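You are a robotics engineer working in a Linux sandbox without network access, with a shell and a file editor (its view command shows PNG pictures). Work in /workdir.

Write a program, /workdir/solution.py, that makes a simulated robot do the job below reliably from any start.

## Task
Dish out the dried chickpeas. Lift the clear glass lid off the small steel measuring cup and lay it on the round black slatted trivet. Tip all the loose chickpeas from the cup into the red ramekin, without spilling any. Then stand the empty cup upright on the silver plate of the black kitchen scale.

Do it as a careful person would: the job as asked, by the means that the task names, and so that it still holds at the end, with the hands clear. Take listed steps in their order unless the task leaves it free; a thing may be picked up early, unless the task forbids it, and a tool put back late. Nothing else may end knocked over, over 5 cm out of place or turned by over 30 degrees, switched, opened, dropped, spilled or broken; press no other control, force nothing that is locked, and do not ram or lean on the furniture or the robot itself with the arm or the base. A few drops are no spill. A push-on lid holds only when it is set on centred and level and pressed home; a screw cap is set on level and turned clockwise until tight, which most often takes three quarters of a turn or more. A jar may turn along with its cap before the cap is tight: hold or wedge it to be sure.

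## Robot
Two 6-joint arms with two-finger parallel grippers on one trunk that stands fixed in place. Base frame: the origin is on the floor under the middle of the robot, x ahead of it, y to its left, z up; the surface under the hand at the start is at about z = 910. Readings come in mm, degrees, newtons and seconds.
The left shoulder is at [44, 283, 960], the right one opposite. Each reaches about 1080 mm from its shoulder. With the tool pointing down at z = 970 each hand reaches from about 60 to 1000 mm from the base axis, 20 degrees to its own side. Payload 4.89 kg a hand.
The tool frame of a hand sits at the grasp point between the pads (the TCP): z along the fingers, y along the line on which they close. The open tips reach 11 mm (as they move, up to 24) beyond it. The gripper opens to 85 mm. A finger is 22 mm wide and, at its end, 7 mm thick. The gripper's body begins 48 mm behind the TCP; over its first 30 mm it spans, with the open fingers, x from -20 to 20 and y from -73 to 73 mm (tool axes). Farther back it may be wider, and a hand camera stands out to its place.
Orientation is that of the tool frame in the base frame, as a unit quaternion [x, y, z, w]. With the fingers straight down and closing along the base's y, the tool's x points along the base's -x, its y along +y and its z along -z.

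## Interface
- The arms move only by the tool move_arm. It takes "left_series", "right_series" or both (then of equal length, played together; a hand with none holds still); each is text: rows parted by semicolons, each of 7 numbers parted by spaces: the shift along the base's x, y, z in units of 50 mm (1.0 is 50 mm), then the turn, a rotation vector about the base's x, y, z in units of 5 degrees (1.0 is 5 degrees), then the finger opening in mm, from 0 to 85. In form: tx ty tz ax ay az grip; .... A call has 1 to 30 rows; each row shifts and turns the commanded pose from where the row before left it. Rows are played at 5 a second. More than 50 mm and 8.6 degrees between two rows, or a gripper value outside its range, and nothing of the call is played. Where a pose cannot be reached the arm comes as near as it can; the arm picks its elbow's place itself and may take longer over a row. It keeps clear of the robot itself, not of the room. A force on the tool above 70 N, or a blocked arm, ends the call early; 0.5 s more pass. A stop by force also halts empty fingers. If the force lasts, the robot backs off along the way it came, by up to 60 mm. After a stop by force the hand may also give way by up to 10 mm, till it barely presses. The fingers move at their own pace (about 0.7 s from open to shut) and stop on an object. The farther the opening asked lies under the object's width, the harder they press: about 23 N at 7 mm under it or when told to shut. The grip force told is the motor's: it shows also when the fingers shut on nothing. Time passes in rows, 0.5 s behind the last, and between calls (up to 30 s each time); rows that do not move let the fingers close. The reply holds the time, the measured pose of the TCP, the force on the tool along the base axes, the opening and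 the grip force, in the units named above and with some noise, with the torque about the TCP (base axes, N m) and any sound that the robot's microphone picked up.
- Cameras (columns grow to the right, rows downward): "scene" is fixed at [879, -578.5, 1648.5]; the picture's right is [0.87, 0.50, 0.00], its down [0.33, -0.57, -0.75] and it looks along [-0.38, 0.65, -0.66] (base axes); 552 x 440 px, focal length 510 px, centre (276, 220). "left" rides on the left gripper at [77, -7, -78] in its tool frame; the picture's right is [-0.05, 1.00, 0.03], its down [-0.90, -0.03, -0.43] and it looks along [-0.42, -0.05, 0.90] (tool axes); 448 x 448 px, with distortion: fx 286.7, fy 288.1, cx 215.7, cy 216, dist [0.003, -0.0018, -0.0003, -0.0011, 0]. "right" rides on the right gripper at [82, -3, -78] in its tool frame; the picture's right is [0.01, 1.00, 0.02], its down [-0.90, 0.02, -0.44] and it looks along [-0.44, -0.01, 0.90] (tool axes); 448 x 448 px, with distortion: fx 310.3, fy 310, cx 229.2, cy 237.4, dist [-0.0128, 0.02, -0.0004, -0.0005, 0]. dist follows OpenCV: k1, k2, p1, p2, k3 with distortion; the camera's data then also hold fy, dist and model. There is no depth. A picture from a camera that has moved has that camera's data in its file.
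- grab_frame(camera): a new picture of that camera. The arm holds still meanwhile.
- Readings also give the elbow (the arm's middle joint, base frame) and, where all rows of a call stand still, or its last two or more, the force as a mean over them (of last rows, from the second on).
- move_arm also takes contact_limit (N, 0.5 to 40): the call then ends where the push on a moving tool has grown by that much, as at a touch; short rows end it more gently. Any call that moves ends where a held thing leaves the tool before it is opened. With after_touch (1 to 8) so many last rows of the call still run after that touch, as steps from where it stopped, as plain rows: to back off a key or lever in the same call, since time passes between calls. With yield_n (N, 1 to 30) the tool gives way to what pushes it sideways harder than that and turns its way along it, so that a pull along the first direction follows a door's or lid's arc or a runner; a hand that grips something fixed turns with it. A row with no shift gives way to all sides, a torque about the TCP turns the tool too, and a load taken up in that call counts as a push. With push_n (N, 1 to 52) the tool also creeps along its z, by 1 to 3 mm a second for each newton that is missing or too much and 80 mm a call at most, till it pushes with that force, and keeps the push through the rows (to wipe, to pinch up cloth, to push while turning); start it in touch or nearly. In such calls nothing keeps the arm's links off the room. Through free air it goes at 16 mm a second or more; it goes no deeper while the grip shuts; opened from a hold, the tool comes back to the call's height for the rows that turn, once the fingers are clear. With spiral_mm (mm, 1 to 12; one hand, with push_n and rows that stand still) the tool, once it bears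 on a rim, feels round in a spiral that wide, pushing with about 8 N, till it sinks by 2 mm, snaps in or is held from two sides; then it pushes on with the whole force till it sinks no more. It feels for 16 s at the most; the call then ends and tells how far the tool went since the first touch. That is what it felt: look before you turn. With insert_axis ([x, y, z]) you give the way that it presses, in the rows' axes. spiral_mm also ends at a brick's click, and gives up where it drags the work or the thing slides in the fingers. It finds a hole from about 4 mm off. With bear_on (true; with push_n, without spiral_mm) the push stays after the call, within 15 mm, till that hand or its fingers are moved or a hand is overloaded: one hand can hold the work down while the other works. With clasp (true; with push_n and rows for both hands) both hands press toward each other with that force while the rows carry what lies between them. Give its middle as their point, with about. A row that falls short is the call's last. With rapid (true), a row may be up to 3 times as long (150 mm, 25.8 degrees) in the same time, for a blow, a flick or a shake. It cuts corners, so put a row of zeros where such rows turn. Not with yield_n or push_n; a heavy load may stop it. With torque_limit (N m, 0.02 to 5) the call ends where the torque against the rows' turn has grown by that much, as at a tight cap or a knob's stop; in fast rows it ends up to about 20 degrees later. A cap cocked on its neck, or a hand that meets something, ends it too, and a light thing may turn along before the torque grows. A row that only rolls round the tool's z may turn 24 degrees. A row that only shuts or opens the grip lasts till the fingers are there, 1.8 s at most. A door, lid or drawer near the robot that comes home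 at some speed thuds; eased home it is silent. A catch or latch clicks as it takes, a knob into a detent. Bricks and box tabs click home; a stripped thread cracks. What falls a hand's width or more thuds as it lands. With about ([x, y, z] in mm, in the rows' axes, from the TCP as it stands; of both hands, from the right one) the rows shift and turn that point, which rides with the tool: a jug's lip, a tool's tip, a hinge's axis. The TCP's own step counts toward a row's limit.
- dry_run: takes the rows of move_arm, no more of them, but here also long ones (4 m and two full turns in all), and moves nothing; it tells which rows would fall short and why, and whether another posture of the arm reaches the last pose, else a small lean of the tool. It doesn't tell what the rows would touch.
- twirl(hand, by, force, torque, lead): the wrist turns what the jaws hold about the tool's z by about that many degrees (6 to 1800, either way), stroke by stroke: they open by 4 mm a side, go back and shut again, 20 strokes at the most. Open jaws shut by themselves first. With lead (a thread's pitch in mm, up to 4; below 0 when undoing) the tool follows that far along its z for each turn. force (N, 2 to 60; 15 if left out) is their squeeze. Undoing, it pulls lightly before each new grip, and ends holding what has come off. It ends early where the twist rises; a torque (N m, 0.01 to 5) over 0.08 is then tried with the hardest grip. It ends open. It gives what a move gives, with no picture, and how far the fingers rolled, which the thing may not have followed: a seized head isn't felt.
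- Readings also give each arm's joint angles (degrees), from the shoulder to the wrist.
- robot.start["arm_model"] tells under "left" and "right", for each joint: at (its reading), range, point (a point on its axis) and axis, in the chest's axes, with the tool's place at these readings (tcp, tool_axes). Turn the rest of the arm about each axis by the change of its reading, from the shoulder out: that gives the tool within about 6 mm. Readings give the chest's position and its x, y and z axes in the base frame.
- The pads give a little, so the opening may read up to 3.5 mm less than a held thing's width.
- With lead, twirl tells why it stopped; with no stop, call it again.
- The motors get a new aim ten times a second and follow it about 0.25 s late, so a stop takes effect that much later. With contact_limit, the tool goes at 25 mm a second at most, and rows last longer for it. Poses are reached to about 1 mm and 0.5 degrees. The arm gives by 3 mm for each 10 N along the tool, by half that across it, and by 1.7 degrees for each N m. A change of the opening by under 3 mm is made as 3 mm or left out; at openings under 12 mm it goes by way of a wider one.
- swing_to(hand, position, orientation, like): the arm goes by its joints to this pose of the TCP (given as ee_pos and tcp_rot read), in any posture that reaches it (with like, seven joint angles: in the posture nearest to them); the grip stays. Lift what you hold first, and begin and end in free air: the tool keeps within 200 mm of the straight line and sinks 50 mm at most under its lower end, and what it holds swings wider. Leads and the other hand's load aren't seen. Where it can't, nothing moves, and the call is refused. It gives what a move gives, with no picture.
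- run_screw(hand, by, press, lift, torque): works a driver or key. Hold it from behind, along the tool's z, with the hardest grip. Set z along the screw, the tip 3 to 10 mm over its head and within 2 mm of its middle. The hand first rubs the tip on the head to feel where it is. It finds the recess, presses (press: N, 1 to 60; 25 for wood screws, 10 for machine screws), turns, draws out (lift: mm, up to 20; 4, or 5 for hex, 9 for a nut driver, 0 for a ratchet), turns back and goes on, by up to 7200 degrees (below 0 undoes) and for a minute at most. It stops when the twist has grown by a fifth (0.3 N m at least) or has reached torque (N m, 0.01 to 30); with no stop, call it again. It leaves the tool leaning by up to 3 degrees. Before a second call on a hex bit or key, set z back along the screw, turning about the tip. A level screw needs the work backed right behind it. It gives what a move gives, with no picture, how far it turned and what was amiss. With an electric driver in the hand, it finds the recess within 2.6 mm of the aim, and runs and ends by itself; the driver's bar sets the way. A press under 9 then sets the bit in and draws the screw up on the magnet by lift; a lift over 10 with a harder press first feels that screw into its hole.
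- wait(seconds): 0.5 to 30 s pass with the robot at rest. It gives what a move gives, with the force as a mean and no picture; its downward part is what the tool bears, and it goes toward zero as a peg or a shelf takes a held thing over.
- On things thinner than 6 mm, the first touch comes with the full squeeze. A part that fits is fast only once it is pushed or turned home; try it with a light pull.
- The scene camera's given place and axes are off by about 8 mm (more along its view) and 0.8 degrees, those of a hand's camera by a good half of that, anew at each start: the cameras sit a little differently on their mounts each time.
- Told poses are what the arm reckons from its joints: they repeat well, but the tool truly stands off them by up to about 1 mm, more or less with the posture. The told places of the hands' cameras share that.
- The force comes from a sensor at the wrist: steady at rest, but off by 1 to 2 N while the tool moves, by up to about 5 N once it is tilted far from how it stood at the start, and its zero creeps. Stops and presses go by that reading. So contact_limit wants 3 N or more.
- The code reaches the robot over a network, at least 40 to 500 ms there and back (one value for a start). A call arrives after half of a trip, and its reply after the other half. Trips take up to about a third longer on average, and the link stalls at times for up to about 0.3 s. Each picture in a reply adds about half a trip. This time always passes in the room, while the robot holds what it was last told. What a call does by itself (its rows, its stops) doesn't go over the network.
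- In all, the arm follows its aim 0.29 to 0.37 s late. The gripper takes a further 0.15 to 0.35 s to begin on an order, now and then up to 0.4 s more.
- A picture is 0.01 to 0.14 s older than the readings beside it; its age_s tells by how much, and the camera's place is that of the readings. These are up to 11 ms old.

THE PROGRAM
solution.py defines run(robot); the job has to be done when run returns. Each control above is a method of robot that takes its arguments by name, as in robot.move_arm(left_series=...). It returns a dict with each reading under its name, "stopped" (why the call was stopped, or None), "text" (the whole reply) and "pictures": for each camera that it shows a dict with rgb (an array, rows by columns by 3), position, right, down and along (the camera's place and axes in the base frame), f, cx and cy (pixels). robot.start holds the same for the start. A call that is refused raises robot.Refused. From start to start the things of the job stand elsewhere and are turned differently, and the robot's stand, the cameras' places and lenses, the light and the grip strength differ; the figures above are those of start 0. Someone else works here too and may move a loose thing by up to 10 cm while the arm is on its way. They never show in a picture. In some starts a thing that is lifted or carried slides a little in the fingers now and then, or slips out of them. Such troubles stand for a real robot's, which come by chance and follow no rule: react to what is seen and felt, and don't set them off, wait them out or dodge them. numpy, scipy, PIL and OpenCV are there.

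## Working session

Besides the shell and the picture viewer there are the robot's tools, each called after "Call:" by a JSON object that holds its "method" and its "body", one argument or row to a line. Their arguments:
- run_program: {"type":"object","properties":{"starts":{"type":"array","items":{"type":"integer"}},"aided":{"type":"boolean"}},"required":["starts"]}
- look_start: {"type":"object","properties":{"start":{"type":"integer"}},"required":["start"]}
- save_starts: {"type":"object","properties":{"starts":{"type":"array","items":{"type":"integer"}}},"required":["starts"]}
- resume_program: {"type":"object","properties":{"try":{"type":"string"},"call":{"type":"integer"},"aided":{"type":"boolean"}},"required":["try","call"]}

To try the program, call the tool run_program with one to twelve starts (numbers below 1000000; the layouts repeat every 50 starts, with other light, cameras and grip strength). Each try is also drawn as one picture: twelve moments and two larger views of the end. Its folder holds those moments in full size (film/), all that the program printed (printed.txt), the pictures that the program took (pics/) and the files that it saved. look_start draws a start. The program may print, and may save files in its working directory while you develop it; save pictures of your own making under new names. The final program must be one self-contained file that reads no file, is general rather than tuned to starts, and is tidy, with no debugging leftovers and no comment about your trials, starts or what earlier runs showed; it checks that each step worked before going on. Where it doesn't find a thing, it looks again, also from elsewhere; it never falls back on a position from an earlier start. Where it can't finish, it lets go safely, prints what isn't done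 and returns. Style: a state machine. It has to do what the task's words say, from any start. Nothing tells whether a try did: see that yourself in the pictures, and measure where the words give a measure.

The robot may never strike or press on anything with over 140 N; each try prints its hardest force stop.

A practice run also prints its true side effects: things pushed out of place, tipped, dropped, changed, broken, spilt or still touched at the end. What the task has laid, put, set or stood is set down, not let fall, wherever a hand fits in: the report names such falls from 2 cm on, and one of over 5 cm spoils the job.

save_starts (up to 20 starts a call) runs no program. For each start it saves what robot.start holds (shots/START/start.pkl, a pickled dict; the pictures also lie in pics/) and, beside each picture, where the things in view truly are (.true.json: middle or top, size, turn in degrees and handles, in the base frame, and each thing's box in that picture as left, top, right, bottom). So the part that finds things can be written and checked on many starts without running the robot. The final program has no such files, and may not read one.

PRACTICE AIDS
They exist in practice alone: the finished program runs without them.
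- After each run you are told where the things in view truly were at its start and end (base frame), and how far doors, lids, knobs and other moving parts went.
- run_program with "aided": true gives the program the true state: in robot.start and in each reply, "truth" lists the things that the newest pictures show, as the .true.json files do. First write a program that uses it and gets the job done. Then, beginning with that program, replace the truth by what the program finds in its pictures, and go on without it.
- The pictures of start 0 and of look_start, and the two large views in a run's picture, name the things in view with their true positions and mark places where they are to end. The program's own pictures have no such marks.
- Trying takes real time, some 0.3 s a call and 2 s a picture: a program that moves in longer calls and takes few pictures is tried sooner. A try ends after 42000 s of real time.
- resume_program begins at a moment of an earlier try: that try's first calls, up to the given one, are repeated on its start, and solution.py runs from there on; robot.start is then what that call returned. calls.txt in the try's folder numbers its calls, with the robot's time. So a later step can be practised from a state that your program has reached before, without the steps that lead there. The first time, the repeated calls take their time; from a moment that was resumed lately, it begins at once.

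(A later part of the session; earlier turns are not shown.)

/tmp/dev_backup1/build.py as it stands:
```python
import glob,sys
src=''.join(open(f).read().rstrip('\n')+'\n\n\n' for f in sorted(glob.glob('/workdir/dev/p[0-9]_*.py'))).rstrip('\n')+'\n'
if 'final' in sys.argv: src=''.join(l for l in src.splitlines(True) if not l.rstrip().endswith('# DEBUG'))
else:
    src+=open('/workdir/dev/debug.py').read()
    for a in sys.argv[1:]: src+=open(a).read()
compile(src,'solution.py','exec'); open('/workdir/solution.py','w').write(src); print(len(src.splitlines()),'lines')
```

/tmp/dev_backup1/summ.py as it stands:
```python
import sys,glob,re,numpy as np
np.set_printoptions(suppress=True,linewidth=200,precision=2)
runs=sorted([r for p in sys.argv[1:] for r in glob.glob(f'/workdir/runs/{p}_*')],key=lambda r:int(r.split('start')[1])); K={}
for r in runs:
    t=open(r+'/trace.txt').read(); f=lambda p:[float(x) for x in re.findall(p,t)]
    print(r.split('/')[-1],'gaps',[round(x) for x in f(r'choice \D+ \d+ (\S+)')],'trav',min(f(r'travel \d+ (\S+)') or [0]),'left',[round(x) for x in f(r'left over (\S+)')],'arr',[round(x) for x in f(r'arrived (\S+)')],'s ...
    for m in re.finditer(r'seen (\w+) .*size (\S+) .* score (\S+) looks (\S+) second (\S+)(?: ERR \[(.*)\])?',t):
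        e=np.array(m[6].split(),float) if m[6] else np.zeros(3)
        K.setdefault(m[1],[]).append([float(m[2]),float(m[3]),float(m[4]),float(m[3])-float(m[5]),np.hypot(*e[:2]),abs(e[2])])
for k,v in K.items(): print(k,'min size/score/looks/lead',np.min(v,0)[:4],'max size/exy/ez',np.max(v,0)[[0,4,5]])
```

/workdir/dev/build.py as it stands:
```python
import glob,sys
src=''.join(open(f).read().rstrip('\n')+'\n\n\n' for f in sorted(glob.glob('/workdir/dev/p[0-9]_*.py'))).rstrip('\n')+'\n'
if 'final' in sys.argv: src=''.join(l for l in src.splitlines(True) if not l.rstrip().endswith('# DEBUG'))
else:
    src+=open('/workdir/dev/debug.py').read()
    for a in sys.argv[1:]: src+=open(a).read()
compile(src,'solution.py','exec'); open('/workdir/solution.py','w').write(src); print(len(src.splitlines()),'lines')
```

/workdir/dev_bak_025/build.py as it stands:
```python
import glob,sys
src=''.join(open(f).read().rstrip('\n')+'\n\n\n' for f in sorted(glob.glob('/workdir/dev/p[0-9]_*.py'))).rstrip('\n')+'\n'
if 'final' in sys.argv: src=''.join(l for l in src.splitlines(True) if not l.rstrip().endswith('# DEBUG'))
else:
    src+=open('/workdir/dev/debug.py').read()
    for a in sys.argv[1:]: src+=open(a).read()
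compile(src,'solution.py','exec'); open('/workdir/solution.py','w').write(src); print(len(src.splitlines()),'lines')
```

Call:
{"method": "run_program", "body": {
  "starts": [319,320,322,324,325,327,329,331,332,333,334,335]
}}

```text
start 319: the program ran to its end; ended at 211 s after 99 calls; force stops 0; side effects: none; picture: runs/027_start319/film.png
truly, at the start (base frame, mm): glass jar lid middle [482.0, 5.0, 979.0], turned -89.0 degrees; trivet top [512.0, 229.0, 936.0], turned -66.0 degrees; measuring cup middle [483.0, -37.0, 944.0], turned -89.0 degrees; ramekin middle [840.0, 90.0, 941.0], turned 10.0 degrees; scale plate top [922.0, -60.0, 938.0], turned -91.0 degrees; coconut oil bowl middle [503.0, -235.0, 952.0], turned -89.0 degrees; coconut oil lump middle [493.0, -223.0, 931.0]; coconut oil lump middle [488.0, -255.0, 929.0]; lavender bottle cap middle [549.0, -314.0, 979.0], turned -70.0 degrees; coconut oil lump middle [526.0, -244.0, 931.0]; coconut oil lump middle [516.0, -260.0, 930.0]; ribbed glass bowl middle [633.0, -93.0, 963.0], turned -145.0 degrees; lavender oil bottle middle [549.0, -314.0, 950.0], turned -70.0 degrees; trivet middle [512.0, 229.0, 927.0], turned -66.0 degrees; tea tree bottle cap middle [556.0, -371.0, 979.0], turned -129.0 degrees
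truly, at the end (base frame, mm): glass jar lid middle [513.0, 229.0, 945.0], turned -88.0 degrees; trivet top [512.0, 229.0, 936.0], turned -66.0 degrees; measuring cup middle [921.0, -101.0, 964.0], turned -91.0 degrees; ramekin middle [840.0, 90.0, 941.0], turned 10.0 degrees; scale plate top [922.0, -60.0, 938.0], turned -91.0 degrees; pot holder middle [498.0, 521.0, 924.0], turned -111.0 degrees; teaspoon middle [444.0, -656.0, 925.0], turned 71.0 degrees; tea tree bottle cap middle [556.0, -371.0, 979.0], turned -129.0 degrees; spoon middle [511.0, -623.0, 927.0], turned 84.0 degrees; lavender bottle cap middle [549.0, -314.0, 979.0], turned -70.0 degrees; tea tree oil bottle middle [556.0, -371.0, 950.0], turned -129.0 degrees; timer dial middle [610.0, -672.0, 966.0], turned to 0.0 degrees (shut 0.0, open 355.0)
truly, parts that move: scale tare button slides from 0 (shut) to 2 (open) mm: -0 at the start, -0 to -0 on the way, -0 at the end; scale power button slides from 0 (shut) to 2 (open) mm: -0 at the start, -0 to -0 on the way, -0 at the end; timer dial turns from 0 (shut) to 355 (open) degrees: 0 at the start, 0 to 0 on the way, 0 at the end; hot plate dial turns from 0 (shut) to 165 (open) degrees: 0 at the start, 0 to 0 on the way, 0 at the end; top island chest drawer slides from 0 (shut) to 475 (open) mm: 0 at the start, 0 to 0 on the way, 0 at the end
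The job is done.

start 320: the program ran to its end; ended at 262 s after 124 calls; force stops 0; side effects: none; picture: runs/027_start320/film.png
truly, at the start (base frame, mm): glass jar lid middle [451.0, 1.0, 964.0], turned -86.0 degrees; trivet top [457.0, 295.0, 922.0], turned -172.0 degrees; measuring cup middle [454.0, -41.0, 930.0], turned -86.0 degrees; ramekin middle [480.0, 136.0, 927.0], turned 27.0 degrees; scale plate top [905.0, -55.0, 924.0], turned -75.0 degrees; hot plate dial middle [648.0, 347.0, 972.0], turned to 0.0 degrees (shut 0.0, open 165.0); trivet middle [457.0, 295.0, 913.0], turned -172.0 degrees; coconut oil bowl middle [484.0, -238.0, 938.0], turned -86.0 degrees; shallow saucepan middle [728.0, 461.0, 1021.0], turned 134.0 degrees; coconut oil lump middle [473.0, -226.0, 917.0]; coconut oil lump middle [470.0, -258.0, 915.0]; lavender bottle cap middle [515.0, -332.0, 965.0], turned -83.0 degrees; pot holder middle [436.0, 527.0, 910.0], turned -87.0 degrees; ribbed glass bowl middle [609.0, -134.0, 949.0], turned -39.0 degrees; coconut oil lump middle [507.0, -246.0, 917.0]; coconut oil lump middle [498.0, -262.0, 916.0]
truly, at the end (base frame, mm): glass jar lid middle [459.0, 295.0, 930.0], turned -86.0 degrees; trivet top [457.0, 295.0, 922.0], turned -172.0 degrees; measuring cup middle [901.0, -14.0, 949.0], turned 95.0 degrees; ramekin middle [427.0, 139.0, 927.0], turned 27.0 degrees; scale plate top [905.0, -55.0, 924.0], turned -75.0 degrees; pot holder middle [436.0, 527.0, 910.0], turned -87.0 degrees; tea tree bottle cap middle [547.0, -403.0, 965.0], turned -74.0 degrees; lavender bottle cap middle [515.0, -332.0, 965.0], turned -83.0 degrees; teaspoon middle [446.0, -661.0, 911.0], turned 74.0 degrees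; spoon middle [524.0, -602.0, 913.0], turned 79.0 degrees; tea tree oil bottle middle [547.0, -403.0, 936.0], turned -74.0 degrees; lavender oil bottle middle [515.0, -332.0, 936.0], turned -83.0 degrees
truly, parts that move: hot plate dial turns from 0 (shut) to 165 (open) degrees: 0 at the start, 0 to 0 on the way, 0 at the end; scale power button slides from 0 (shut) to 2 (open) mm: -0 at the start, -0 to -0 on the way, -0 at the end; scale tare button slides from 0 (shut) to 2 (open) mm: -0 at the start, -0 to -0 on the way, -0 at the end; top island chest drawer slides from 0 (shut) to 475 (open) mm: 0 at the start, 0 to 0 on the way, 0 at the end
take_cup: the cup slipped out of the fingers
take_cup: the cup slipped out of the fingers
The job is done.

start 322: the program ran to its end; ended at 218 s after 100 calls; force stops 0; side effects: none; picture: runs/027_start322/film.png
truly, at the start (base frame, mm): glass jar lid middle [470.0, -102.0, 976.0], turned -96.0 degrees; trivet top [528.0, 54.0, 934.0], turned -87.0 degrees; measuring cup middle [466.0, -144.0, 942.0], turned -96.0 degrees; ramekin middle [707.0, -27.0, 939.0], turned -82.0 degrees; scale plate top [871.0, -248.0, 935.0], turned -90.0 degrees; ribbed glass bowl middle [587.0, -212.0, 961.0], turned -111.0 degrees; coconut oil bowl middle [461.0, -343.0, 950.0], turned -96.0 degrees; trivet middle [528.0, 54.0, 925.0], turned -87.0 degrees; coconut oil lump middle [452.0, -329.0, 929.0]; coconut oil lump middle [443.0, -360.0, 927.0]; coconut oil lump middle [482.0, -355.0, 928.0]; lavender bottle cap middle [452.0, -451.0, 976.0], turned -108.0 degrees; coconut oil lump middle [470.0, -369.0, 927.0]; lavender oil bottle middle [452.0, -451.0, 947.0], turned -108.0 degrees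; tea tree bottle cap middle [515.0, -494.0, 976.0], turned -139.0 degrees; shea butter bowl middle [592.0, -421.0, 950.0], turned -86.0 degrees
truly, at the end (base frame, mm): glass jar lid middle [529.0, 53.0, 942.0], turned -96.0 degrees; trivet top [528.0, 54.0, 934.0], turned -87.0 degrees; measuring cup middle [852.0, -284.0, 961.0], turned -119.0 degrees; ramekin middle [707.0, -27.0, 939.0], turned -82.0 degrees; scale plate top [871.0, -248.0, 935.0], turned -90.0 degrees; lavender bottle cap middle [452.0, -451.0, 976.0], turned -108.0 degrees; tea tree bottle cap middle [515.0, -494.0, 976.0], turned -139.0 degrees; lavender oil bottle middle [452.0, -451.0, 947.0], turned -108.0 degrees; tea tree oil bottle middle [515.0, -494.0, 947.0], turned -139.0 degrees; coconut oil bowl middle [461.0, -343.0, 950.0], turned -96.0 degrees; coconut oil lump middle [443.0, -360.0, 927.0]; coconut oil lump middle [470.0, -369.0, 927.0]; coconut oil lump middle [482.0, -355.0, 928.0]; coconut oil lump middle [452.0, -329.0, 929.0]; teaspoon middle [349.0, -753.0, 923.0], turned 64.0 degrees; spoon middle [421.0, -736.0, 925.0], turned 44.0 degrees
truly, parts that move: scale power button slides from 0 (shut) to 2 (open) mm: -0 at the start, -0 to -0 on the way, -0 at the end; scale tare button slides from 0 (shut) to 2 (open) mm: -0 at the start, -0 to -0 on the way, -0 at the end; hot plate dial turns from 0 (shut) to 165 (open) degrees: 0 at the start, 0 to 0 on the way, 0 at the end; top island chest drawer slides from 0 (shut) to 475 (open) mm: 0 at the start, 0 to 0 on the way, 0 at the end
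The job is done.

start 324: the program ran to its end; ended at 271 s after 114 calls; force stops 0; side effects: none; picture: runs/027_start324/film.png
truly, at the start (base frame, mm): glass jar lid middle [402.0, -109.0, 978.0], turned -95.0 degrees; trivet top [429.0, 83.0, 936.0], turned 111.0 degrees; measuring cup middle [398.0, -151.0, 944.0], turned -95.0 degrees; ramekin middle [645.0, 71.0, 941.0], turned -113.0 degrees; scale plate top [811.0, -262.0, 938.0], turned -106.0 degrees; trivet middle [429.0, 83.0, 927.0], turned 111.0 degrees; hot plate dial middle [655.0, 198.0, 986.0], turned to 0.0 degrees (shut 0.0, open 165.0); coconut oil bowl middle [399.0, -351.0, 952.0], turned -96.0 degrees; ribbed glass bowl middle [538.0, -249.0, 963.0], turned -87.0 degrees; lavender bottle cap middle [431.0, -434.0, 979.0], turned -77.0 degrees; coconut oil lump middle [387.0, -337.0, 931.0]; coconut oil lump middle [419.0, -362.0, 931.0]; coconut oil lump middle [377.0, -368.0, 929.0]; coconut oil lump middle [406.0, -377.0, 930.0]; tea tree bottle cap middle [395.0, -476.0, 979.0], turned -98.0 degrees; pot holder middle [469.0, 364.0, 924.0], turned -105.0 degrees
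truly, at the end (base frame, mm): glass jar lid middle [429.0, 82.0, 944.0], turned -116.0 degrees; trivet top [429.0, 83.0, 936.0], turned 111.0 degrees; measuring cup middle [793.0, -299.0, 963.0], turned -116.0 degrees; ramekin middle [645.0, 71.0, 941.0], turned -113.0 degrees; scale plate top [811.0, -262.0, 938.0], turned -106.0 degrees; tea tree bottle cap middle [395.0, -476.0, 979.0], turned -98.0 degrees; lavender bottle cap middle [431.0, -434.0, 979.0], turned -77.0 degrees; tea tree oil bottle middle [395.0, -476.0, 950.0], turned -98.0 degrees; lavender oil bottle middle [431.0, -434.0, 950.0], turned -77.0 degrees; coconut oil bowl middle [399.0, -351.0, 952.0], turned -96.0 degrees; coconut oil lump middle [406.0, -377.0, 930.0]; coconut oil lump middle [377.0, -368.0, 929.0]; shea butter bowl middle [527.0, -428.0, 952.0], turned -85.0 degrees; coconut oil lump middle [419.0, -362.0, 931.0]; lotion jar lid middle [540.0, -657.0, 965.0], turned -115.0 degrees; coconut oil lump middle [387.0, -337.0, 931.0]
truly, parts that move: hot plate dial turns from 0 (shut) to 165 (open) degrees: 0 at the start, 0 to 0 on the way, 0 at the end; scale power button slides from 0 (shut) to 2 (open) mm: -0 at the start, -0 to -0 on the way, -0 at the end; scale tare button slides from 0 (shut) to 2 (open) mm: -0 at the start, -0 to -0 on the way, -0 at the end
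The job is done.

start 325: the program ran to its end; ended at 211 s after 96 calls; force stops 0; side effects: none; picture: runs/027_start325/film.png
truly, at the start (base frame, mm): glass jar lid middle [460.0, -48.0, 980.0], turned -88.0 degrees; trivet top [472.0, 145.0, 937.0], turned 94.0 degrees; measuring cup middle [461.0, -90.0, 945.0], turned -88.0 degrees; ramekin middle [773.0, 64.0, 942.0], turned -158.0 degrees; scale plate top [891.0, -142.0, 939.0], turned -92.0 degrees; coconut oil bowl middle [484.0, -287.0, 953.0], turned -88.0 degrees; trivet middle [472.0, 145.0, 928.0], turned 94.0 degrees; coconut oil lump middle [473.0, -275.0, 932.0]; coconut oil lump middle [469.0, -307.0, 930.0]; lavender bottle cap middle [531.0, -366.0, 980.0], turned -69.0 degrees; coconut oil lump middle [507.0, -296.0, 932.0]; coconut oil lump middle [497.0, -312.0, 931.0]; ribbed glass bowl middle [626.0, -167.0, 964.0], turned -110.0 degrees; tea tree bottle cap middle [521.0, -407.0, 980.0], turned -90.0 degrees; lavender oil bottle middle [531.0, -366.0, 951.0], turned -69.0 degrees
truly, at the end (base frame, mm): glass jar lid middle [473.0, 145.0, 946.0], turned -87.0 degrees; trivet top [472.0, 145.0, 937.0], turned 94.0 degrees; measuring cup middle [885.0, -184.0, 965.0], turned -98.0 degrees; ramekin middle [773.0, 64.0, 942.0], turned -158.0 degrees; scale plate top [891.0, -142.0, 939.0], turned -92.0 degrees; tea tree bottle cap middle [521.0, -407.0, 980.0], turned -90.0 degrees; lavender bottle cap middle [531.0, -366.0, 980.0], turned -69.0 degrees; pot holder middle [488.0, 446.0, 925.0], turned -77.0 degrees; tea tree oil bottle middle [521.0, -407.0, 951.0], turned -90.0 degrees; teaspoon middle [430.0, -709.0, 926.0], turned 72.0 degrees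; lavender oil bottle middle [531.0, -366.0, 951.0], turned -69.0 degrees; coconut oil bowl middle [484.0, -287.0, 953.0], turned -88.0 degrees; coconut oil lump middle [469.0, -307.0, 930.0]; spoon middle [507.0, -700.0, 928.0], turned 42.0 degrees; coconut oil lump middle [497.0, -312.0, 931.0]
truly, parts that move: scale power button slides from 0 (shut) to 2 (open) mm: -0 at the start, -0 to -0 on the way, -0 at the end; scale tare button slides from 0 (shut) to 2 (open) mm: -0 at the start, -0 to -0 on the way, -0 at the end; hot plate dial turns from 0 (shut) to 165 (open) degrees: 0 at the start, 0 to 0 on the way, 0 at the end; top island chest drawer slides from 0 (shut) to 475 (open) mm: 0 at the start, 0 to 0 on the way, 0 at the end
The job is done.

start 327: the program ran to its end; ended at 210 s after 96 calls; force stops 0; side effects: none; picture: runs/027_start327/film.png
truly, at the start (base frame, mm): glass jar lid middle [478.0, -107.0, 975.0], turned -94.0 degrees; trivet top [497.0, 88.0, 933.0], turned -161.0 degrees; measuring cup middle [474.0, -149.0, 941.0], turned -94.0 degrees; ramekin middle [717.0, -11.0, 938.0], turned 27.0 degrees; scale plate top [888.0, -254.0, 934.0], turned -100.0 degrees; lavender bottle cap middle [495.0, -443.0, 975.0], turned -53.0 degrees; coconut oil bowl middle [475.0, -348.0, 949.0], turned -94.0 degrees; coconut oil lump middle [465.0, -334.0, 928.0]; coconut oil lump middle [458.0, -366.0, 926.0]; coconut oil lump middle [497.0, -359.0, 927.0]; coconut oil lump middle [485.0, -374.0, 926.0]; tea tree bottle cap middle [498.0, -504.0, 975.0], turned -81.0 degrees; lavender oil bottle middle [495.0, -443.0, 946.0], turned -53.0 degrees; ribbed glass bowl middle [621.0, -245.0, 960.0], turned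 -52.0 degrees; trivet middle [497.0, 88.0, 924.0], turned -161.0 degrees; shea butter bowl middle [608.0, -423.0, 949.0], turned -84.0 degrees
truly, at the end (base frame, mm): glass jar lid middle [500.0, 88.0, 941.0], turned -95.0 degrees; trivet top [497.0, 88.0, 933.0], turned -161.0 degrees; measuring cup middle [869.0, -291.0, 960.0], turned -119.0 degrees; ramekin middle [717.0, -11.0, 938.0], turned 27.0 degrees; scale plate top [888.0, -254.0, 934.0], turned -100.0 degrees; tea tree bottle cap middle [498.0, -504.0, 975.0], turned -81.0 degrees; lavender bottle cap middle [495.0, -443.0, 975.0], turned -53.0 degrees; tea tree oil bottle middle [498.0, -504.0, 946.0], turned -81.0 degrees; lavender oil bottle middle [495.0, -443.0, 946.0], turned -53.0 degrees; coconut oil bowl middle [475.0, -348.0, 949.0], turned -94.0 degrees; coconut oil lump middle [458.0, -366.0, 926.0]; coconut oil lump middle [485.0, -374.0, 926.0]; teaspoon middle [373.0, -748.0, 922.0], turned 86.0 degrees; coconut oil lump middle [497.0, -359.0, 927.0]; coconut oil lump middle [465.0, -334.0, 928.0]; spoon middle [466.0, -747.0, 924.0], turned 56.0 degrees
truly, parts that move: scale power button slides from 0 (shut) to 2 (open) mm: -0 at the start, -0 to -0 on the way, -0 at the end; hot plate dial turns from 0 (shut) to 165 (open) degrees: 0 at the start, 0 to 0 on the way, 0 at the end; scale tare button slides from 0 (shut) to 2 (open) mm: -0 at the start, -0 to -0 on the way, -0 at the end; top island chest drawer slides from 0 (shut) to 475 (open) mm: 0 at the start, 0 to 0 on the way, 0 at the end
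The job is done.

start 329: the program ran to its end; ended at 232 s after 97 calls; force stops 0; side effects: none; picture: runs/027_start329/film.png
truly, at the start (base frame, mm): glass jar lid middle [410.0, -8.0, 962.0], turned -89.0 degrees; trivet top [432.0, 212.0, 919.0], turned -179.0 degrees; measuring cup middle [411.0, -51.0, 927.0], turned -89.0 degrees; ramekin middle [586.0, 133.0, 924.0], turned 18.0 degrees; scale plate top [825.0, -101.0, 921.0], turned -84.0 degrees; hot plate dial middle [629.0, 324.0, 969.0], turned to 0.0 degrees (shut 0.0, open 165.0); trivet middle [432.0, 212.0, 910.0], turned -179.0 degrees; shallow saucepan middle [716.0, 433.0, 1019.0], turned 131.0 degrees; coconut oil bowl middle [428.0, -249.0, 936.0], turned -89.0 degrees; coconut oil lump middle [418.0, -236.0, 914.0]; electric hot plate middle [723.0, 375.0, 937.0], turned -89.0 degrees; ribbed glass bowl middle [564.0, -141.0, 946.0], turned -71.0 degrees; lavender bottle cap middle [448.0, -346.0, 962.0], turned -11.0 degrees; pot holder middle [428.0, 464.0, 907.0], turned -116.0 degrees; coconut oil lump middle [413.0, -268.0, 912.0]; coconut oil lump middle [451.0, -258.0, 914.0]
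truly, at the end (base frame, mm): glass jar lid middle [434.0, 213.0, 928.0], turned -89.0 degrees; trivet top [432.0, 212.0, 919.0], turned -179.0 degrees; measuring cup middle [800.0, -67.0, 947.0], turned 127.0 degrees; ramekin middle [586.0, 133.0, 924.0], turned 18.0 degrees; scale plate top [825.0, -101.0, 921.0], turned -84.0 degrees; tea tree bottle cap middle [457.0, -407.0, 962.0], turned -59.0 degrees; lavender bottle cap middle [448.0, -346.0, 962.0], turned -11.0 degrees; pot holder middle [428.0, 464.0, 907.0], turned -116.0 degrees; tea tree oil bottle middle [457.0, -407.0, 933.0], turned -59.0 degrees; teaspoon middle [363.0, -669.0, 908.0], turned 71.0 degrees; spoon middle [448.0, -618.0, 910.0], turned 69.0 degrees; lotion jar lid middle [563.0, -590.0, 948.0], turned -114.0 degrees; lavender oil bottle middle [448.0, -346.0, 933.0], turned -11.0 degrees; timer dial middle [528.0, -687.0, 949.0], turned to 0.0 degrees (shut 0.0, open 355.0); lotion jar middle [563.0, -590.0, 926.0], turned -114.0 degrees; kitchen timer middle [528.0, -687.0, 919.0], turned -104.0 degrees
truly, parts that move: hot plate dial turns from 0 (shut) to 165 (open) degrees: 0 at the start, 0 to 0 on the way, 0 at the end; scale power button slides from 0 (shut) to 2 (open) mm: -0 at the start, -0 to -0 on the way, -0 at the end; scale tare button slides from 0 (shut) to 2 (open) mm: -0 at the start, -0 to -0 on the way, -0 at the end; timer dial turns from 0 (shut) to 355 (open) degrees: 0 at the start, 0 to 0 on the way, 0 at the end
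The job is done.

start 331: the program ran to its end; ended at 214 s after 97 calls; force stops 0; side effects: none; picture: runs/027_start331/film.png
truly, at the start (base frame, mm): glass jar lid middle [426.0, 39.0, 969.0], turned -87.0 degrees; trivet top [472.0, 293.0, 926.0], turned 8.0 degrees; measuring cup middle [428.0, -3.0, 934.0], turned -87.0 degrees; ramekin middle [526.0, 126.0, 931.0], turned 120.0 degrees; scale plate top [869.0, -2.0, 928.0], turned -68.0 degrees; ribbed glass bowl middle [560.0, -47.0, 953.0], turned -98.0 degrees; coconut oil bowl middle [453.0, -200.0, 943.0], turned -87.0 degrees; coconut oil lump middle [442.0, -188.0, 921.0]; coconut oil lump middle [438.0, -220.0, 919.0]; coconut oil lump middle [476.0, -209.0, 921.0]; lavender bottle cap middle [470.0, -293.0, 969.0], turned -63.0 degrees; coconut oil lump middle [466.0, -225.0, 920.0]; lavender oil bottle middle [470.0, -293.0, 940.0], turned -63.0 degrees; tea tree bottle cap middle [511.0, -346.0, 969.0], turned -55.0 degrees; shea butter bowl middle [594.0, -258.0, 943.0], turned -77.0 degrees; shea butter lump middle [581.0, -266.0, 922.0]
truly, at the end (base frame, mm): glass jar lid middle [474.0, 293.0, 935.0], turned -87.0 degrees; trivet top [472.0, 293.0, 926.0], turned 8.0 degrees; measuring cup middle [876.0, -43.0, 954.0], turned -81.0 degrees; ramekin middle [526.0, 126.0, 931.0], turned 120.0 degrees; scale plate top [869.0, -2.0, 928.0], turned -68.0 degrees; pot holder middle [430.0, 518.0, 914.0], turned -133.0 degrees; teaspoon middle [403.0, -623.0, 915.0], turned 73.0 degrees; spoon middle [460.0, -566.0, 917.0], turned 97.0 degrees; tea tree bottle cap middle [511.0, -346.0, 969.0], turned -55.0 degrees; lavender bottle cap middle [470.0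, -293.0, 969.0], turned -63.0 degrees; timer dial middle [569.0, -635.0, 956.0], turned to 0.0 degrees (shut 0.0, open 355.0); tea tree oil bottle middle [511.0, -346.0, 940.0], turned -55.0 degrees; lavender oil bottle middle [470.0, -293.0, 940.0], turned -63.0 degrees; kitchen timer middle [569.0, -635.0, 926.0], turned -102.0 degrees; lotion jar lid middle [641.0, -546.0, 955.0], turned -116.0 degrees
truly, parts that move: scale tare button slides from 0 (shut) to 2 (open) mm: -0 at the start, -0 to -0 on the way, -0 at the end; scale power button slides from 0 (shut) to 2 (open) mm: -0 at the start, -0 to -0 on the way, -0 at the end; timer dial turns from 0 (shut) to 355 (open) degrees: 0 at the start, 0 to 0 on the way, 0 at the end; hot plate dial turns from 0 (shut) to 165 (open) degrees: 0 at the start, 0 to 0 on the way, 0 at the end; top island chest drawer slides from 0 (shut) to 475 (open) mm: 0 at the start, 0 to 0 on the way, 0 at the end
The job is done.

start 332: the program ran to its end; ended at 256 s after 113 calls; force stops 0; side effects: none; picture: runs/027_start332/film.png
truly, at the start (base frame, mm): glass jar lid middle [414.0, 49.0, 969.0], turned -86.0 degrees; trivet top [397.0, 323.0, 927.0], turned 103.0 degrees; measuring cup middle [417.0, 7.0, 935.0], turned -86.0 degrees; ramekin middle [528.0, 129.0, 932.0], turned -170.0 degrees; scale plate top [854.0, -3.0, 928.0], turned -87.0 degrees; coconut oil bowl middle [447.0, -189.0, 943.0], turned -86.0 degrees; coconut oil lump middle [436.0, -178.0, 922.0]; lavender bottle cap middle [497.0, -266.0, 970.0], turned -67.0 degrees; ribbed glass bowl middle [544.0, -55.0, 954.0], turned -93.0 degrees; coconut oil lump middle [433.0, -210.0, 920.0]; coconut oil lump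 middle [470.0, -197.0, 921.0]; coconut oil lump middle [461.0, -214.0, 920.0]; tea tree bottle cap middle [482.0, -324.0, 970.0], turned -94.0 degrees; trivet middle [397.0, 323.0, 918.0], turned 103.0 degrees; lavender oil bottle middle [497.0, -266.0, 941.0], turned -67.0 degrees; tea tree oil bottle middle [482.0, -324.0, 941.0], turned -94.0 degrees
truly, at the end (base frame, mm): glass jar lid middle [398.0, 322.0, 935.0], turned -116.0 degrees; trivet top [397.0, 323.0, 927.0], turned 103.0 degrees; measuring cup middle [858.0, -44.0, 954.0], turned -87.0 degrees; ramekin middle [528.0, 129.0, 932.0], turned -170.0 degrees; scale plate top [854.0, -3.0, 928.0], turned -87.0 degrees; teaspoon middle [408.0, -613.0, 916.0], turned 74.0 degrees; pot holder middle [425.0, 588.0, 915.0], turned -68.0 degrees; spoon middle [456.0, -589.0, 918.0], turned 64.0 degrees; tea tree bottle cap middle [482.0, -324.0, 970.0], turned -94.0 degrees; timer dial middle [574.0, -621.0, 957.0], turned to 0.0 degrees (shut 0.0, open 355.0); trivet middle [397.0, 323.0, 918.0], turned 103.0 degrees; tea tree oil bottle middle [482.0, -324.0, 941.0], turned -94.0 degrees; hot plate dial middle [613.0, 395.0, 976.0], turned to 0.0 degrees (shut 0.0, open 165.0); lavender bottle cap middle [497.0, -266.0, 970.0], turned -67.0 degrees; lotion jar lid middle [630.0, -471.0, 956.0], turned -144.0 degrees; kitchen timer middle [574.0, -621.0, 926.0], turned -101.0 degrees
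truly, parts that move: scale tare button slides from 0 (shut) to 2 (open) mm: -0 at the start, -0 to -0 on the way, -0 at the end; scale power button slides from 0 (shut) to 2 (open) mm: -0 at the start, -0 to -0 on the way, -0 at the end; hot plate dial turns from 0 (shut) to 165 (open) degrees: 0 at the start, 0 to 0 on the way, 0 at the end; timer dial turns from 0 (shut) to 355 (open) degrees: 0 at the start, 0 to 0 on the way, 0 at the end
The job is done.

start 333: the program ran to its end; ended at 217 s after 108 calls; force stops 0; side effects: none; picture: runs/027_start333/film.png
truly, at the start (base frame, mm): glass jar lid middle [425.0, -33.0, 963.0], turned -84.0 degrees; trivet top [457.0, 271.0, 921.0], turned -174.0 degrees; measuring cup middle [429.0, -76.0, 929.0], turned -84.0 degrees; ramekin middle [519.0, 77.0, 926.0], turned -73.0 degrees; scale plate top [843.0, -81.0, 923.0], turned -74.0 degrees; coconut oil bowl middle [464.0, -271.0, 937.0], turned -84.0 degrees; coconut oil lump middle [453.0, -260.0, 916.0]; trivet middle [457.0, 271.0, 912.0], turned -174.0 degrees; lavender bottle cap middle [502.0, -358.0, 964.0], turned -81.0 degrees; coconut oil lump middle [450.0, -292.0, 914.0]; coconut oil lump middle [488.0, -278.0, 916.0]; coconut oil lump middle [478.0, -295.0, 915.0]; ribbed glass bowl middle [618.0, -138.0, 948.0], turned -114.0 degrees; tea tree bottle cap middle [478.0, -400.0, 964.0], turned -108.0 degrees
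truly, at the end (base frame, mm): glass jar lid middle [457.0, 270.0, 929.0], turned -84.0 degrees; trivet top [457.0, 271.0, 921.0], turned -174.0 degrees; measuring cup middle [839.0, -123.0, 948.0], turned -95.0 degrees; ramekin middle [519.0, 77.0, 926.0], turned -73.0 degrees; tea tree bottle cap middle [478.0, -400.0, 964.0], turned -108.0 degrees; pot holder middle [394.0, 491.0, 909.0], turned -74.0 degrees; lavender bottle cap middle [502.0, -358.0, 964.0], turned -81.0 degrees; tea tree oil bottle middle [478.0, -400.0, 935.0], turned -108.0 degrees; teaspoon middle [437.0, -696.0, 910.0], turned 76.0 degrees; lavender oil bottle middle [502.0, -358.0, 935.0], turned -81.0 degrees; spoon middle [485.0, -671.0, 912.0], turned 66.0 degrees; coconut oil bowl middle [464.0, -271.0, 937.0], turned -84.0 degrees
truly, parts that move: scale power button slides from 0 (shut) to 2 (open) mm: -0 at the start, -0 to -0 on the way, -0 at the end; scale tare button slides from 0 (shut) to 2 (open) mm: -0 at the start, -0 to -0 on the way, -0 at the end; hot plate dial turns from 0 (shut) to 165 (open) degrees: 0 at the start, 0 to 0 on the way, 0 at the end; top island chest drawer slides from 0 (shut) to 475 (open) mm: 0 at the start, 0 to 0 on the way, 0 at the end
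take_cup: the cup slipped out of the fingers
The job is done.

start 334: the program ran to its end; ended at 213 s after 99 calls; force stops 0; side effects: none; picture: runs/027_start334/film.png
truly, at the start (base frame, mm): glass jar lid middle [484.0, -40.0, 963.0], turned -88.0 degrees; trivet top [518.0, 143.0, 921.0], turned -106.0 degrees; measuring cup middle [486.0, -83.0, 929.0], turned -88.0 degrees; ramekin middle [876.0, 39.0, 926.0], turned -83.0 degrees; scale plate top [939.0, -102.0, 922.0], turned -78.0 degrees; trivet middle [518.0, 143.0, 912.0], turned -106.0 degrees; coconut oil bowl middle [508.0, -280.0, 937.0], turned -88.0 degrees; coconut oil lump middle [498.0, -268.0, 915.0]; ribbed glass bowl middle [613.0, -131.0, 948.0], turned -88.0 degrees; coconut oil lump middle [493.0, -300.0, 914.0]; lavender bottle cap middle [555.0, -359.0, 963.0], turned -69.0 degrees
truly, at the end (base frame, mm): glass jar lid middle [519.0, 143.0, 929.0], turned -88.0 degrees; trivet top [518.0, 143.0, 921.0], turned -106.0 degrees; measuring cup middle [899.0, -92.0, 948.0], turned 164.0 degrees; ramekin middle [876.0, 39.0, 926.0], turned -83.0 degrees; scale plate top [939.0, -102.0, 922.0], turned -78.0 degrees; tea tree bottle cap middle [539.0, -397.0, 963.0], turned -36.0 degrees; pot holder middle [497.0, 491.0, 909.0], turned -67.0 degrees; lavender bottle cap middle [555.0, -359.0, 963.0], turned -69.0 degrees; tea tree oil bottle middle [539.0, -397.0, 934.0], turned -36.0 degrees; teaspoon middle [454.0, -702.0, 910.0], turned 72.0 degrees; spoon middle [523.0, -666.0, 911.0], turned 63.0 degrees; lavender oil bottle middle [555.0, -359.0, 934.0], turned -69.0 degrees
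truly, parts that move: scale power button slides from 0 (shut) to 2 (open) mm: -0 at the start, -0 to -0 on the way, -0 at the end; scale tare button slides from 0 (shut) to 2 (open) mm: -0 at the start, -0 to -0 on the way, -0 at the end; hot plate dial turns from 0 (shut) to 165 (open) degrees: 0 at the start, 0 to 0 on the way, 0 at the end; top island chest drawer slides from 0 (shut) to 475 (open) mm: 0 at the start, 0 to 0 on the way, 0 at the end
The job is done.

start 335: the program ran to its end; ended at 207 s after 96 calls; force stops 0; side effects: none; picture: runs/027_start335/film.png
truly, at the start (base frame, mm): glass jar lid middle [420.0, -3.0, 971.0], turned -91.0 degrees; trivet top [406.0, 290.0, 929.0], turned 175.0 degrees; measuring cup middle [420.0, -46.0, 937.0], turned -91.0 degrees; ramekin middle [784.0, 66.0, 934.0], turned -123.0 degrees; scale plate top [867.0, -97.0, 930.0], turned -108.0 degrees; trivet middle [406.0, 290.0, 920.0], turned 175.0 degrees; hot plate dial middle [647.0, 324.0, 978.0], turned to 0.0 degrees (shut 0.0, open 165.0); coconut oil bowl middle [433.0, -244.0, 945.0], turned -91.0 degrees; ribbed glass bowl middle [548.0, -130.0, 956.0], turned -69.0 degrees; coconut oil lump middle [423.0, -231.0, 924.0]; lavender bottle cap middle [476.0, -325.0, 972.0], turned -72.0 degrees; coconut oil lump middle [417.0, -263.0, 922.0]; coconut oil lump middle [456.0, -254.0, 923.0]; coconut oil lump middle [445.0, -269.0, 922.0]; tea tree bottle cap middle [439.0, -371.0, 972.0], turned -140.0 degrees; lavender oil bottle middle [476.0, -325.0, 943.0], turned -72.0 degrees
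truly, at the end (base frame, mm): glass jar lid middle [407.0, 290.0, 937.0], turned -91.0 degrees; trivet top [406.0, 290.0, 929.0], turned 175.0 degrees; measuring cup middle [873.0, -139.0, 956.0], turned -83.0 degrees; ramekin middle [784.0, 66.0, 934.0], turned -123.0 degrees; scale plate top [867.0, -97.0, 930.0], turned -108.0 degrees; tea tree bottle cap middle [439.0, -371.0, 972.0], turned -140.0 degrees; pot holder middle [448.0, 536.0, 917.0], turned -82.0 degrees; spoon middle [423.0, -629.0, 920.0], turned 80.0 degrees; teaspoon middle [358.0, -663.0, 918.0], turned 69.0 degrees; tea tree oil bottle middle [439.0, -371.0, 943.0], turned -140.0 degrees; lavender bottle cap middle [476.0, -325.0, 972.0], turned -72.0 degrees; timer dial middle [523.0, -684.0, 959.0], turned to 0.0 degrees (shut 0.0, open 355.0); lotion jar lid middle [595.0, -596.0, 958.0], turned -48.0 degrees; lavender oil bottle middle [476.0, -325.0, 943.0], turned -72.0 degrees; trivet middle [406.0, 290.0, 920.0], turned 175.0 degrees; kitchen timer middle [523.0, -684.0, 928.0], turned -106.0 degrees
truly, parts that move: hot plate dial turns from 0 (shut) to 165 (open) degrees: 0 at the start, 0 to 0 on the way, 0 at the end; scale tare button slides from 0 (shut) to 2 (open) mm: -0 at the start, -0 to -0 on the way, -0 at the end; scale power button slides from 0 (shut) to 2 (open) mm: -0 at the start, -0 to -0 on the way, -0 at the end; timer dial turns from 0 (shut) to 355 (open) degrees: 0 at the start, 0 to 0 on the way, 0 at the end; top island chest drawer slides from 0 (shut) to 475 (open) mm: 0 at the start, 0 to 0 on the way, 0 at the end
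The job is done.
```

```bash
cd /workdir && python dev/summ.py 027 | head -12; grep -nE "STATE|seen ramekin|confirm ram|TROUBLE|not spotted|plan|travel" runs/027_start320/trace.txt | tail -42 | cut -c1-150; echo; grep -n -B14 -A8 "travel .* -22" runs/026_start213/trace.txt | cut -c1-150; grep -n -B6 -A4 "travel [0-9]* 0.46" runs/026_start215/trace.txt | cut -c1-150
```

```text
027_start319 gaps [11, 11, 15, 15, 15, 29, 30, 31] trav 15.16 left [0] arr [6154] set [1.3, 3.8] oth spsl [] []
027_start320 gaps [10, 17, 16, 4, 15, 15, 15, 25, 33, 32] trav 13.44 left [0] arr [6170] set [-0.0, 1.1] oth psls ['the cup slipped out of the fingers', 'the cup slipped out of the fingers'] []
027_start322 gaps [10, -2, 15, 15, 15, 18, 23, 29] trav -4.28 left [0] arr [6000] set [0.5, 2.9] oth plss [] []
027_start324 gaps [9, 29, 24, 25, 15, 13, 15, 25, 23, 30] trav 9.5 left [20] arr [5983] set [-0.3, 0.5, 0.6] oth plss [] []
027_start325 gaps [11, 16, 15, 14, 14, 30, 28, 28] trav 15.16 left [79] arr [6153] set [0.7, 1.2] oth psls [] []
027_start327 gaps [10, 15, 15, 14, 15, 21, 18, 18] trav 13.74 left [0] arr [6412] set [0.2, -0.3] oth plss [] []
027_start329 gaps [10, 13, 15, 14, 15, 28, 29, 27] trav 15.63 left [0] arr [6175] set [0.5, 2.6] oth pssl [] []
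027_start331 gaps [12, -5, 15, 15, 15, 30, 30, 30] trav 13.25 left [0] arr [5818] set [1.6, 2.6] oth spsls [] []
027_start332 gaps [11, 26, 24, 23, 15, 15, 15, 31, 31, 31] trav 15.48 left [0] arr [6250] set [0.9, 3.2, 1.7] oth plsss [] []
027_start333 gaps [9, 27, 29, 15, 15, 15, 29, 27, 28] trav 14.82 left [0] arr [5642] set [-0.6, 2.7] oth plss ['the cup slipped out of the fingers'] []
027_start334 gaps [10, -1, 4, 15, 15, 8, 9, 9] trav 15.25 left [0] arr [6495] set [0.1, 2.2] oth pssl [] []
027_start335 gaps [10, 2, 15, 15, 14, 33, 26, 25] trav 14.13 left [0] arr [5842] set [-0.3, 1.7] oth plss [] []
88:travel 2 86.54 mid [451. -21. 169.]
91:travel 2 56.76 mid [410. -53. 149.]
97:travel 2 15.14 mid [456. -34.  73.]
104:TROUBLE the cup slipped out of the fingers
105:STATE recover
108:STATE decide
109:STATE take_cup
110:travel 2 65.67 mid [450. -20. 189.]
113:travel 2 76.37 mid [410. -53. 169.]
119:travel 2 15.14 mid [453. -14.  73.]
126:TROUBLE the cup slipped out of the fingers
127:STATE recover
130:STATE decide
131:STATE take_cup
132:travel 2 45.08 mid [439.  -3. 189.]
135:travel 2 75.71 mid [398. -36. 169.]
141:travel 2 15.10 mid [445.  -8.  73.]
148:STATE decide
149:STATE pour
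151:travel 4 15.08 mid [531.  95. 112.]
154:  seen ramekin [426.2 140.3 903.4] size 1.02 lean 0.00 yaw 0.00 score 0.61 looks 2.41 second 0.00 
155:travel 2 13.44 mid [554.  95. 114.]
158:  seen ramekin [426.3 140.1 903.4] size 1.02 lean 0.00 yaw 0.00 score 0.57 looks 2.59 second 0.00 
160:plan [290.   0.   0.   0.]
161:travel 17 15.68 mid [445.  94. 182.]
166:confirm ramekin 0.96 0.88
170:plan [305.   0.   0.   5.]
179:STATE decide
180:STATE stand_cup
182:travel 12 19.49 mid [618. 102. 140.]
188:travel 2 21.53 mid [811.  24.  89.]
193:travel 2 17.08 mid [907. -57.  84.]
199:STATE check_cup
200:travel 2 30.23 mid [853. -12. 133.]
204:STATE decide
205:STATE check_lid
206:travel 3 57.16 mid [ 597. -266.  260.]
208:travel 2 65.70 mid [439. 296. 141.]
212:travel 2 55.56 mid [458. 297. 122.]
215:travel 2 53.90 mid [458. 294. 122.]
219:STATE finish
220:travel 2 55.72 mid [340. 520. 387.]

151-  shot 31 held [-0.6 -1.5  8.2] [-5.2 -1.4] 0.21
152-choice pour 2 15.00 15.00
153-plan [295. -30.  15.  10.]
154-  r 211.70 30 [ 641.   79. 1002.] err 1.07 gap 79.20 F [-0.4, -0.1, 1.5]   
155-  r 213.20 3 [ 643.   76. 1002.] err 1.23 gap 79.20 F [-1.2, -0.8, 1.3]   
156-  shot 32 held [-1.  -1.   5.6] [-1.6  0.7] 0.44
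157-left over 0.00
158-  r 219.30 16 [ 624.  113. 1012.] err 1.18 gap 79.20 F [0.4, -0.3, -1.3]   
159-  shot 33 held [ 0.2 -0.6  6. ] [-0.5 -0.4] 0.38
160-arrived 7005.11
161-  r 223.00 12 [ 620.  121. 1012.] err 0.65 gap 79.20 F [-2.8, -1.2, -2.6]   
162-STATE decide
163-STATE stand_cup
164-choice stand the cup 17 33.24 33.24
165:travel 19 -22.34 mid [633. -94. 160.]
166-  r 231.00 30 [ 621.  -76. 1063.] err 0.43 gap 79.20 F [1.2, 0.0, -1.4]   
167-  r 237.80 30 [ 818. -196. 1063.] err 0.24 gap 79.20 F [-2.0, -1.6, 0.6]   
168-  r 240.00 7 [ 855. -190. 1009.] err 1.02 gap 79.20 F [-1.7, -0.8, 1.1]   
169-  shot 34 held [ 0.6 -0.6  6.3] [-0.3 -0.8] 0.30
170-  seen scale [875.1 -56.8 902.8] size 0.99 lean 0.00 yaw 0.00 score 0.72 looks 1.34 second 0.00 
171-choice stand the cup 17 32.58 32.58
172-travel 2 15.95 mid [ 858. -172.   82.]
173-  r 242.30 5 [ 858. -172.  985.] err 0.48 gap 79.20 F [-2.1, -1.6, 1.0]   
127-  shot 29 held [-1.4 -0.2  5.7] [-1.7  0.8] 0.39
128-arrived 6875.42
129-  r 178.70 11 [ 611.  102. 1026.] err 0.51 gap 79.60 F [1.0, 0.5, 2.8]   
130-STATE decide
131-STATE stand_cup
132-choice stand the cup 66 13.26 32.88
133:travel 15 0.46 mid [684.  74. 175.]
134-  r 185.30 23 [ 757.   46. 1017.] err 0.63 gap 79.60 F [1.2, 0.4, 3.2]   
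135-  shot 30 held [-0.5 -0.9  7.1] [0.1 0.2] 0.32
136-  seen scale [872.9 -25.6 916.3] size 0.99 lean 0.00 yaw 0.00 score 0.74 looks 1.34 second 0.00 
137-choice stand the cup 17 32.06 32.06
```

```bash
cd /workdir && python dev/build.py final && grep -cE "DEBUG|STAT\b|note\(|judge\(|trace\(|pickle|truth" solution.py; md5sum solution.py
```

```text
1186 lines
0
e096ed73119dc9d1d9976bdddff2ea1f  solution.py
```

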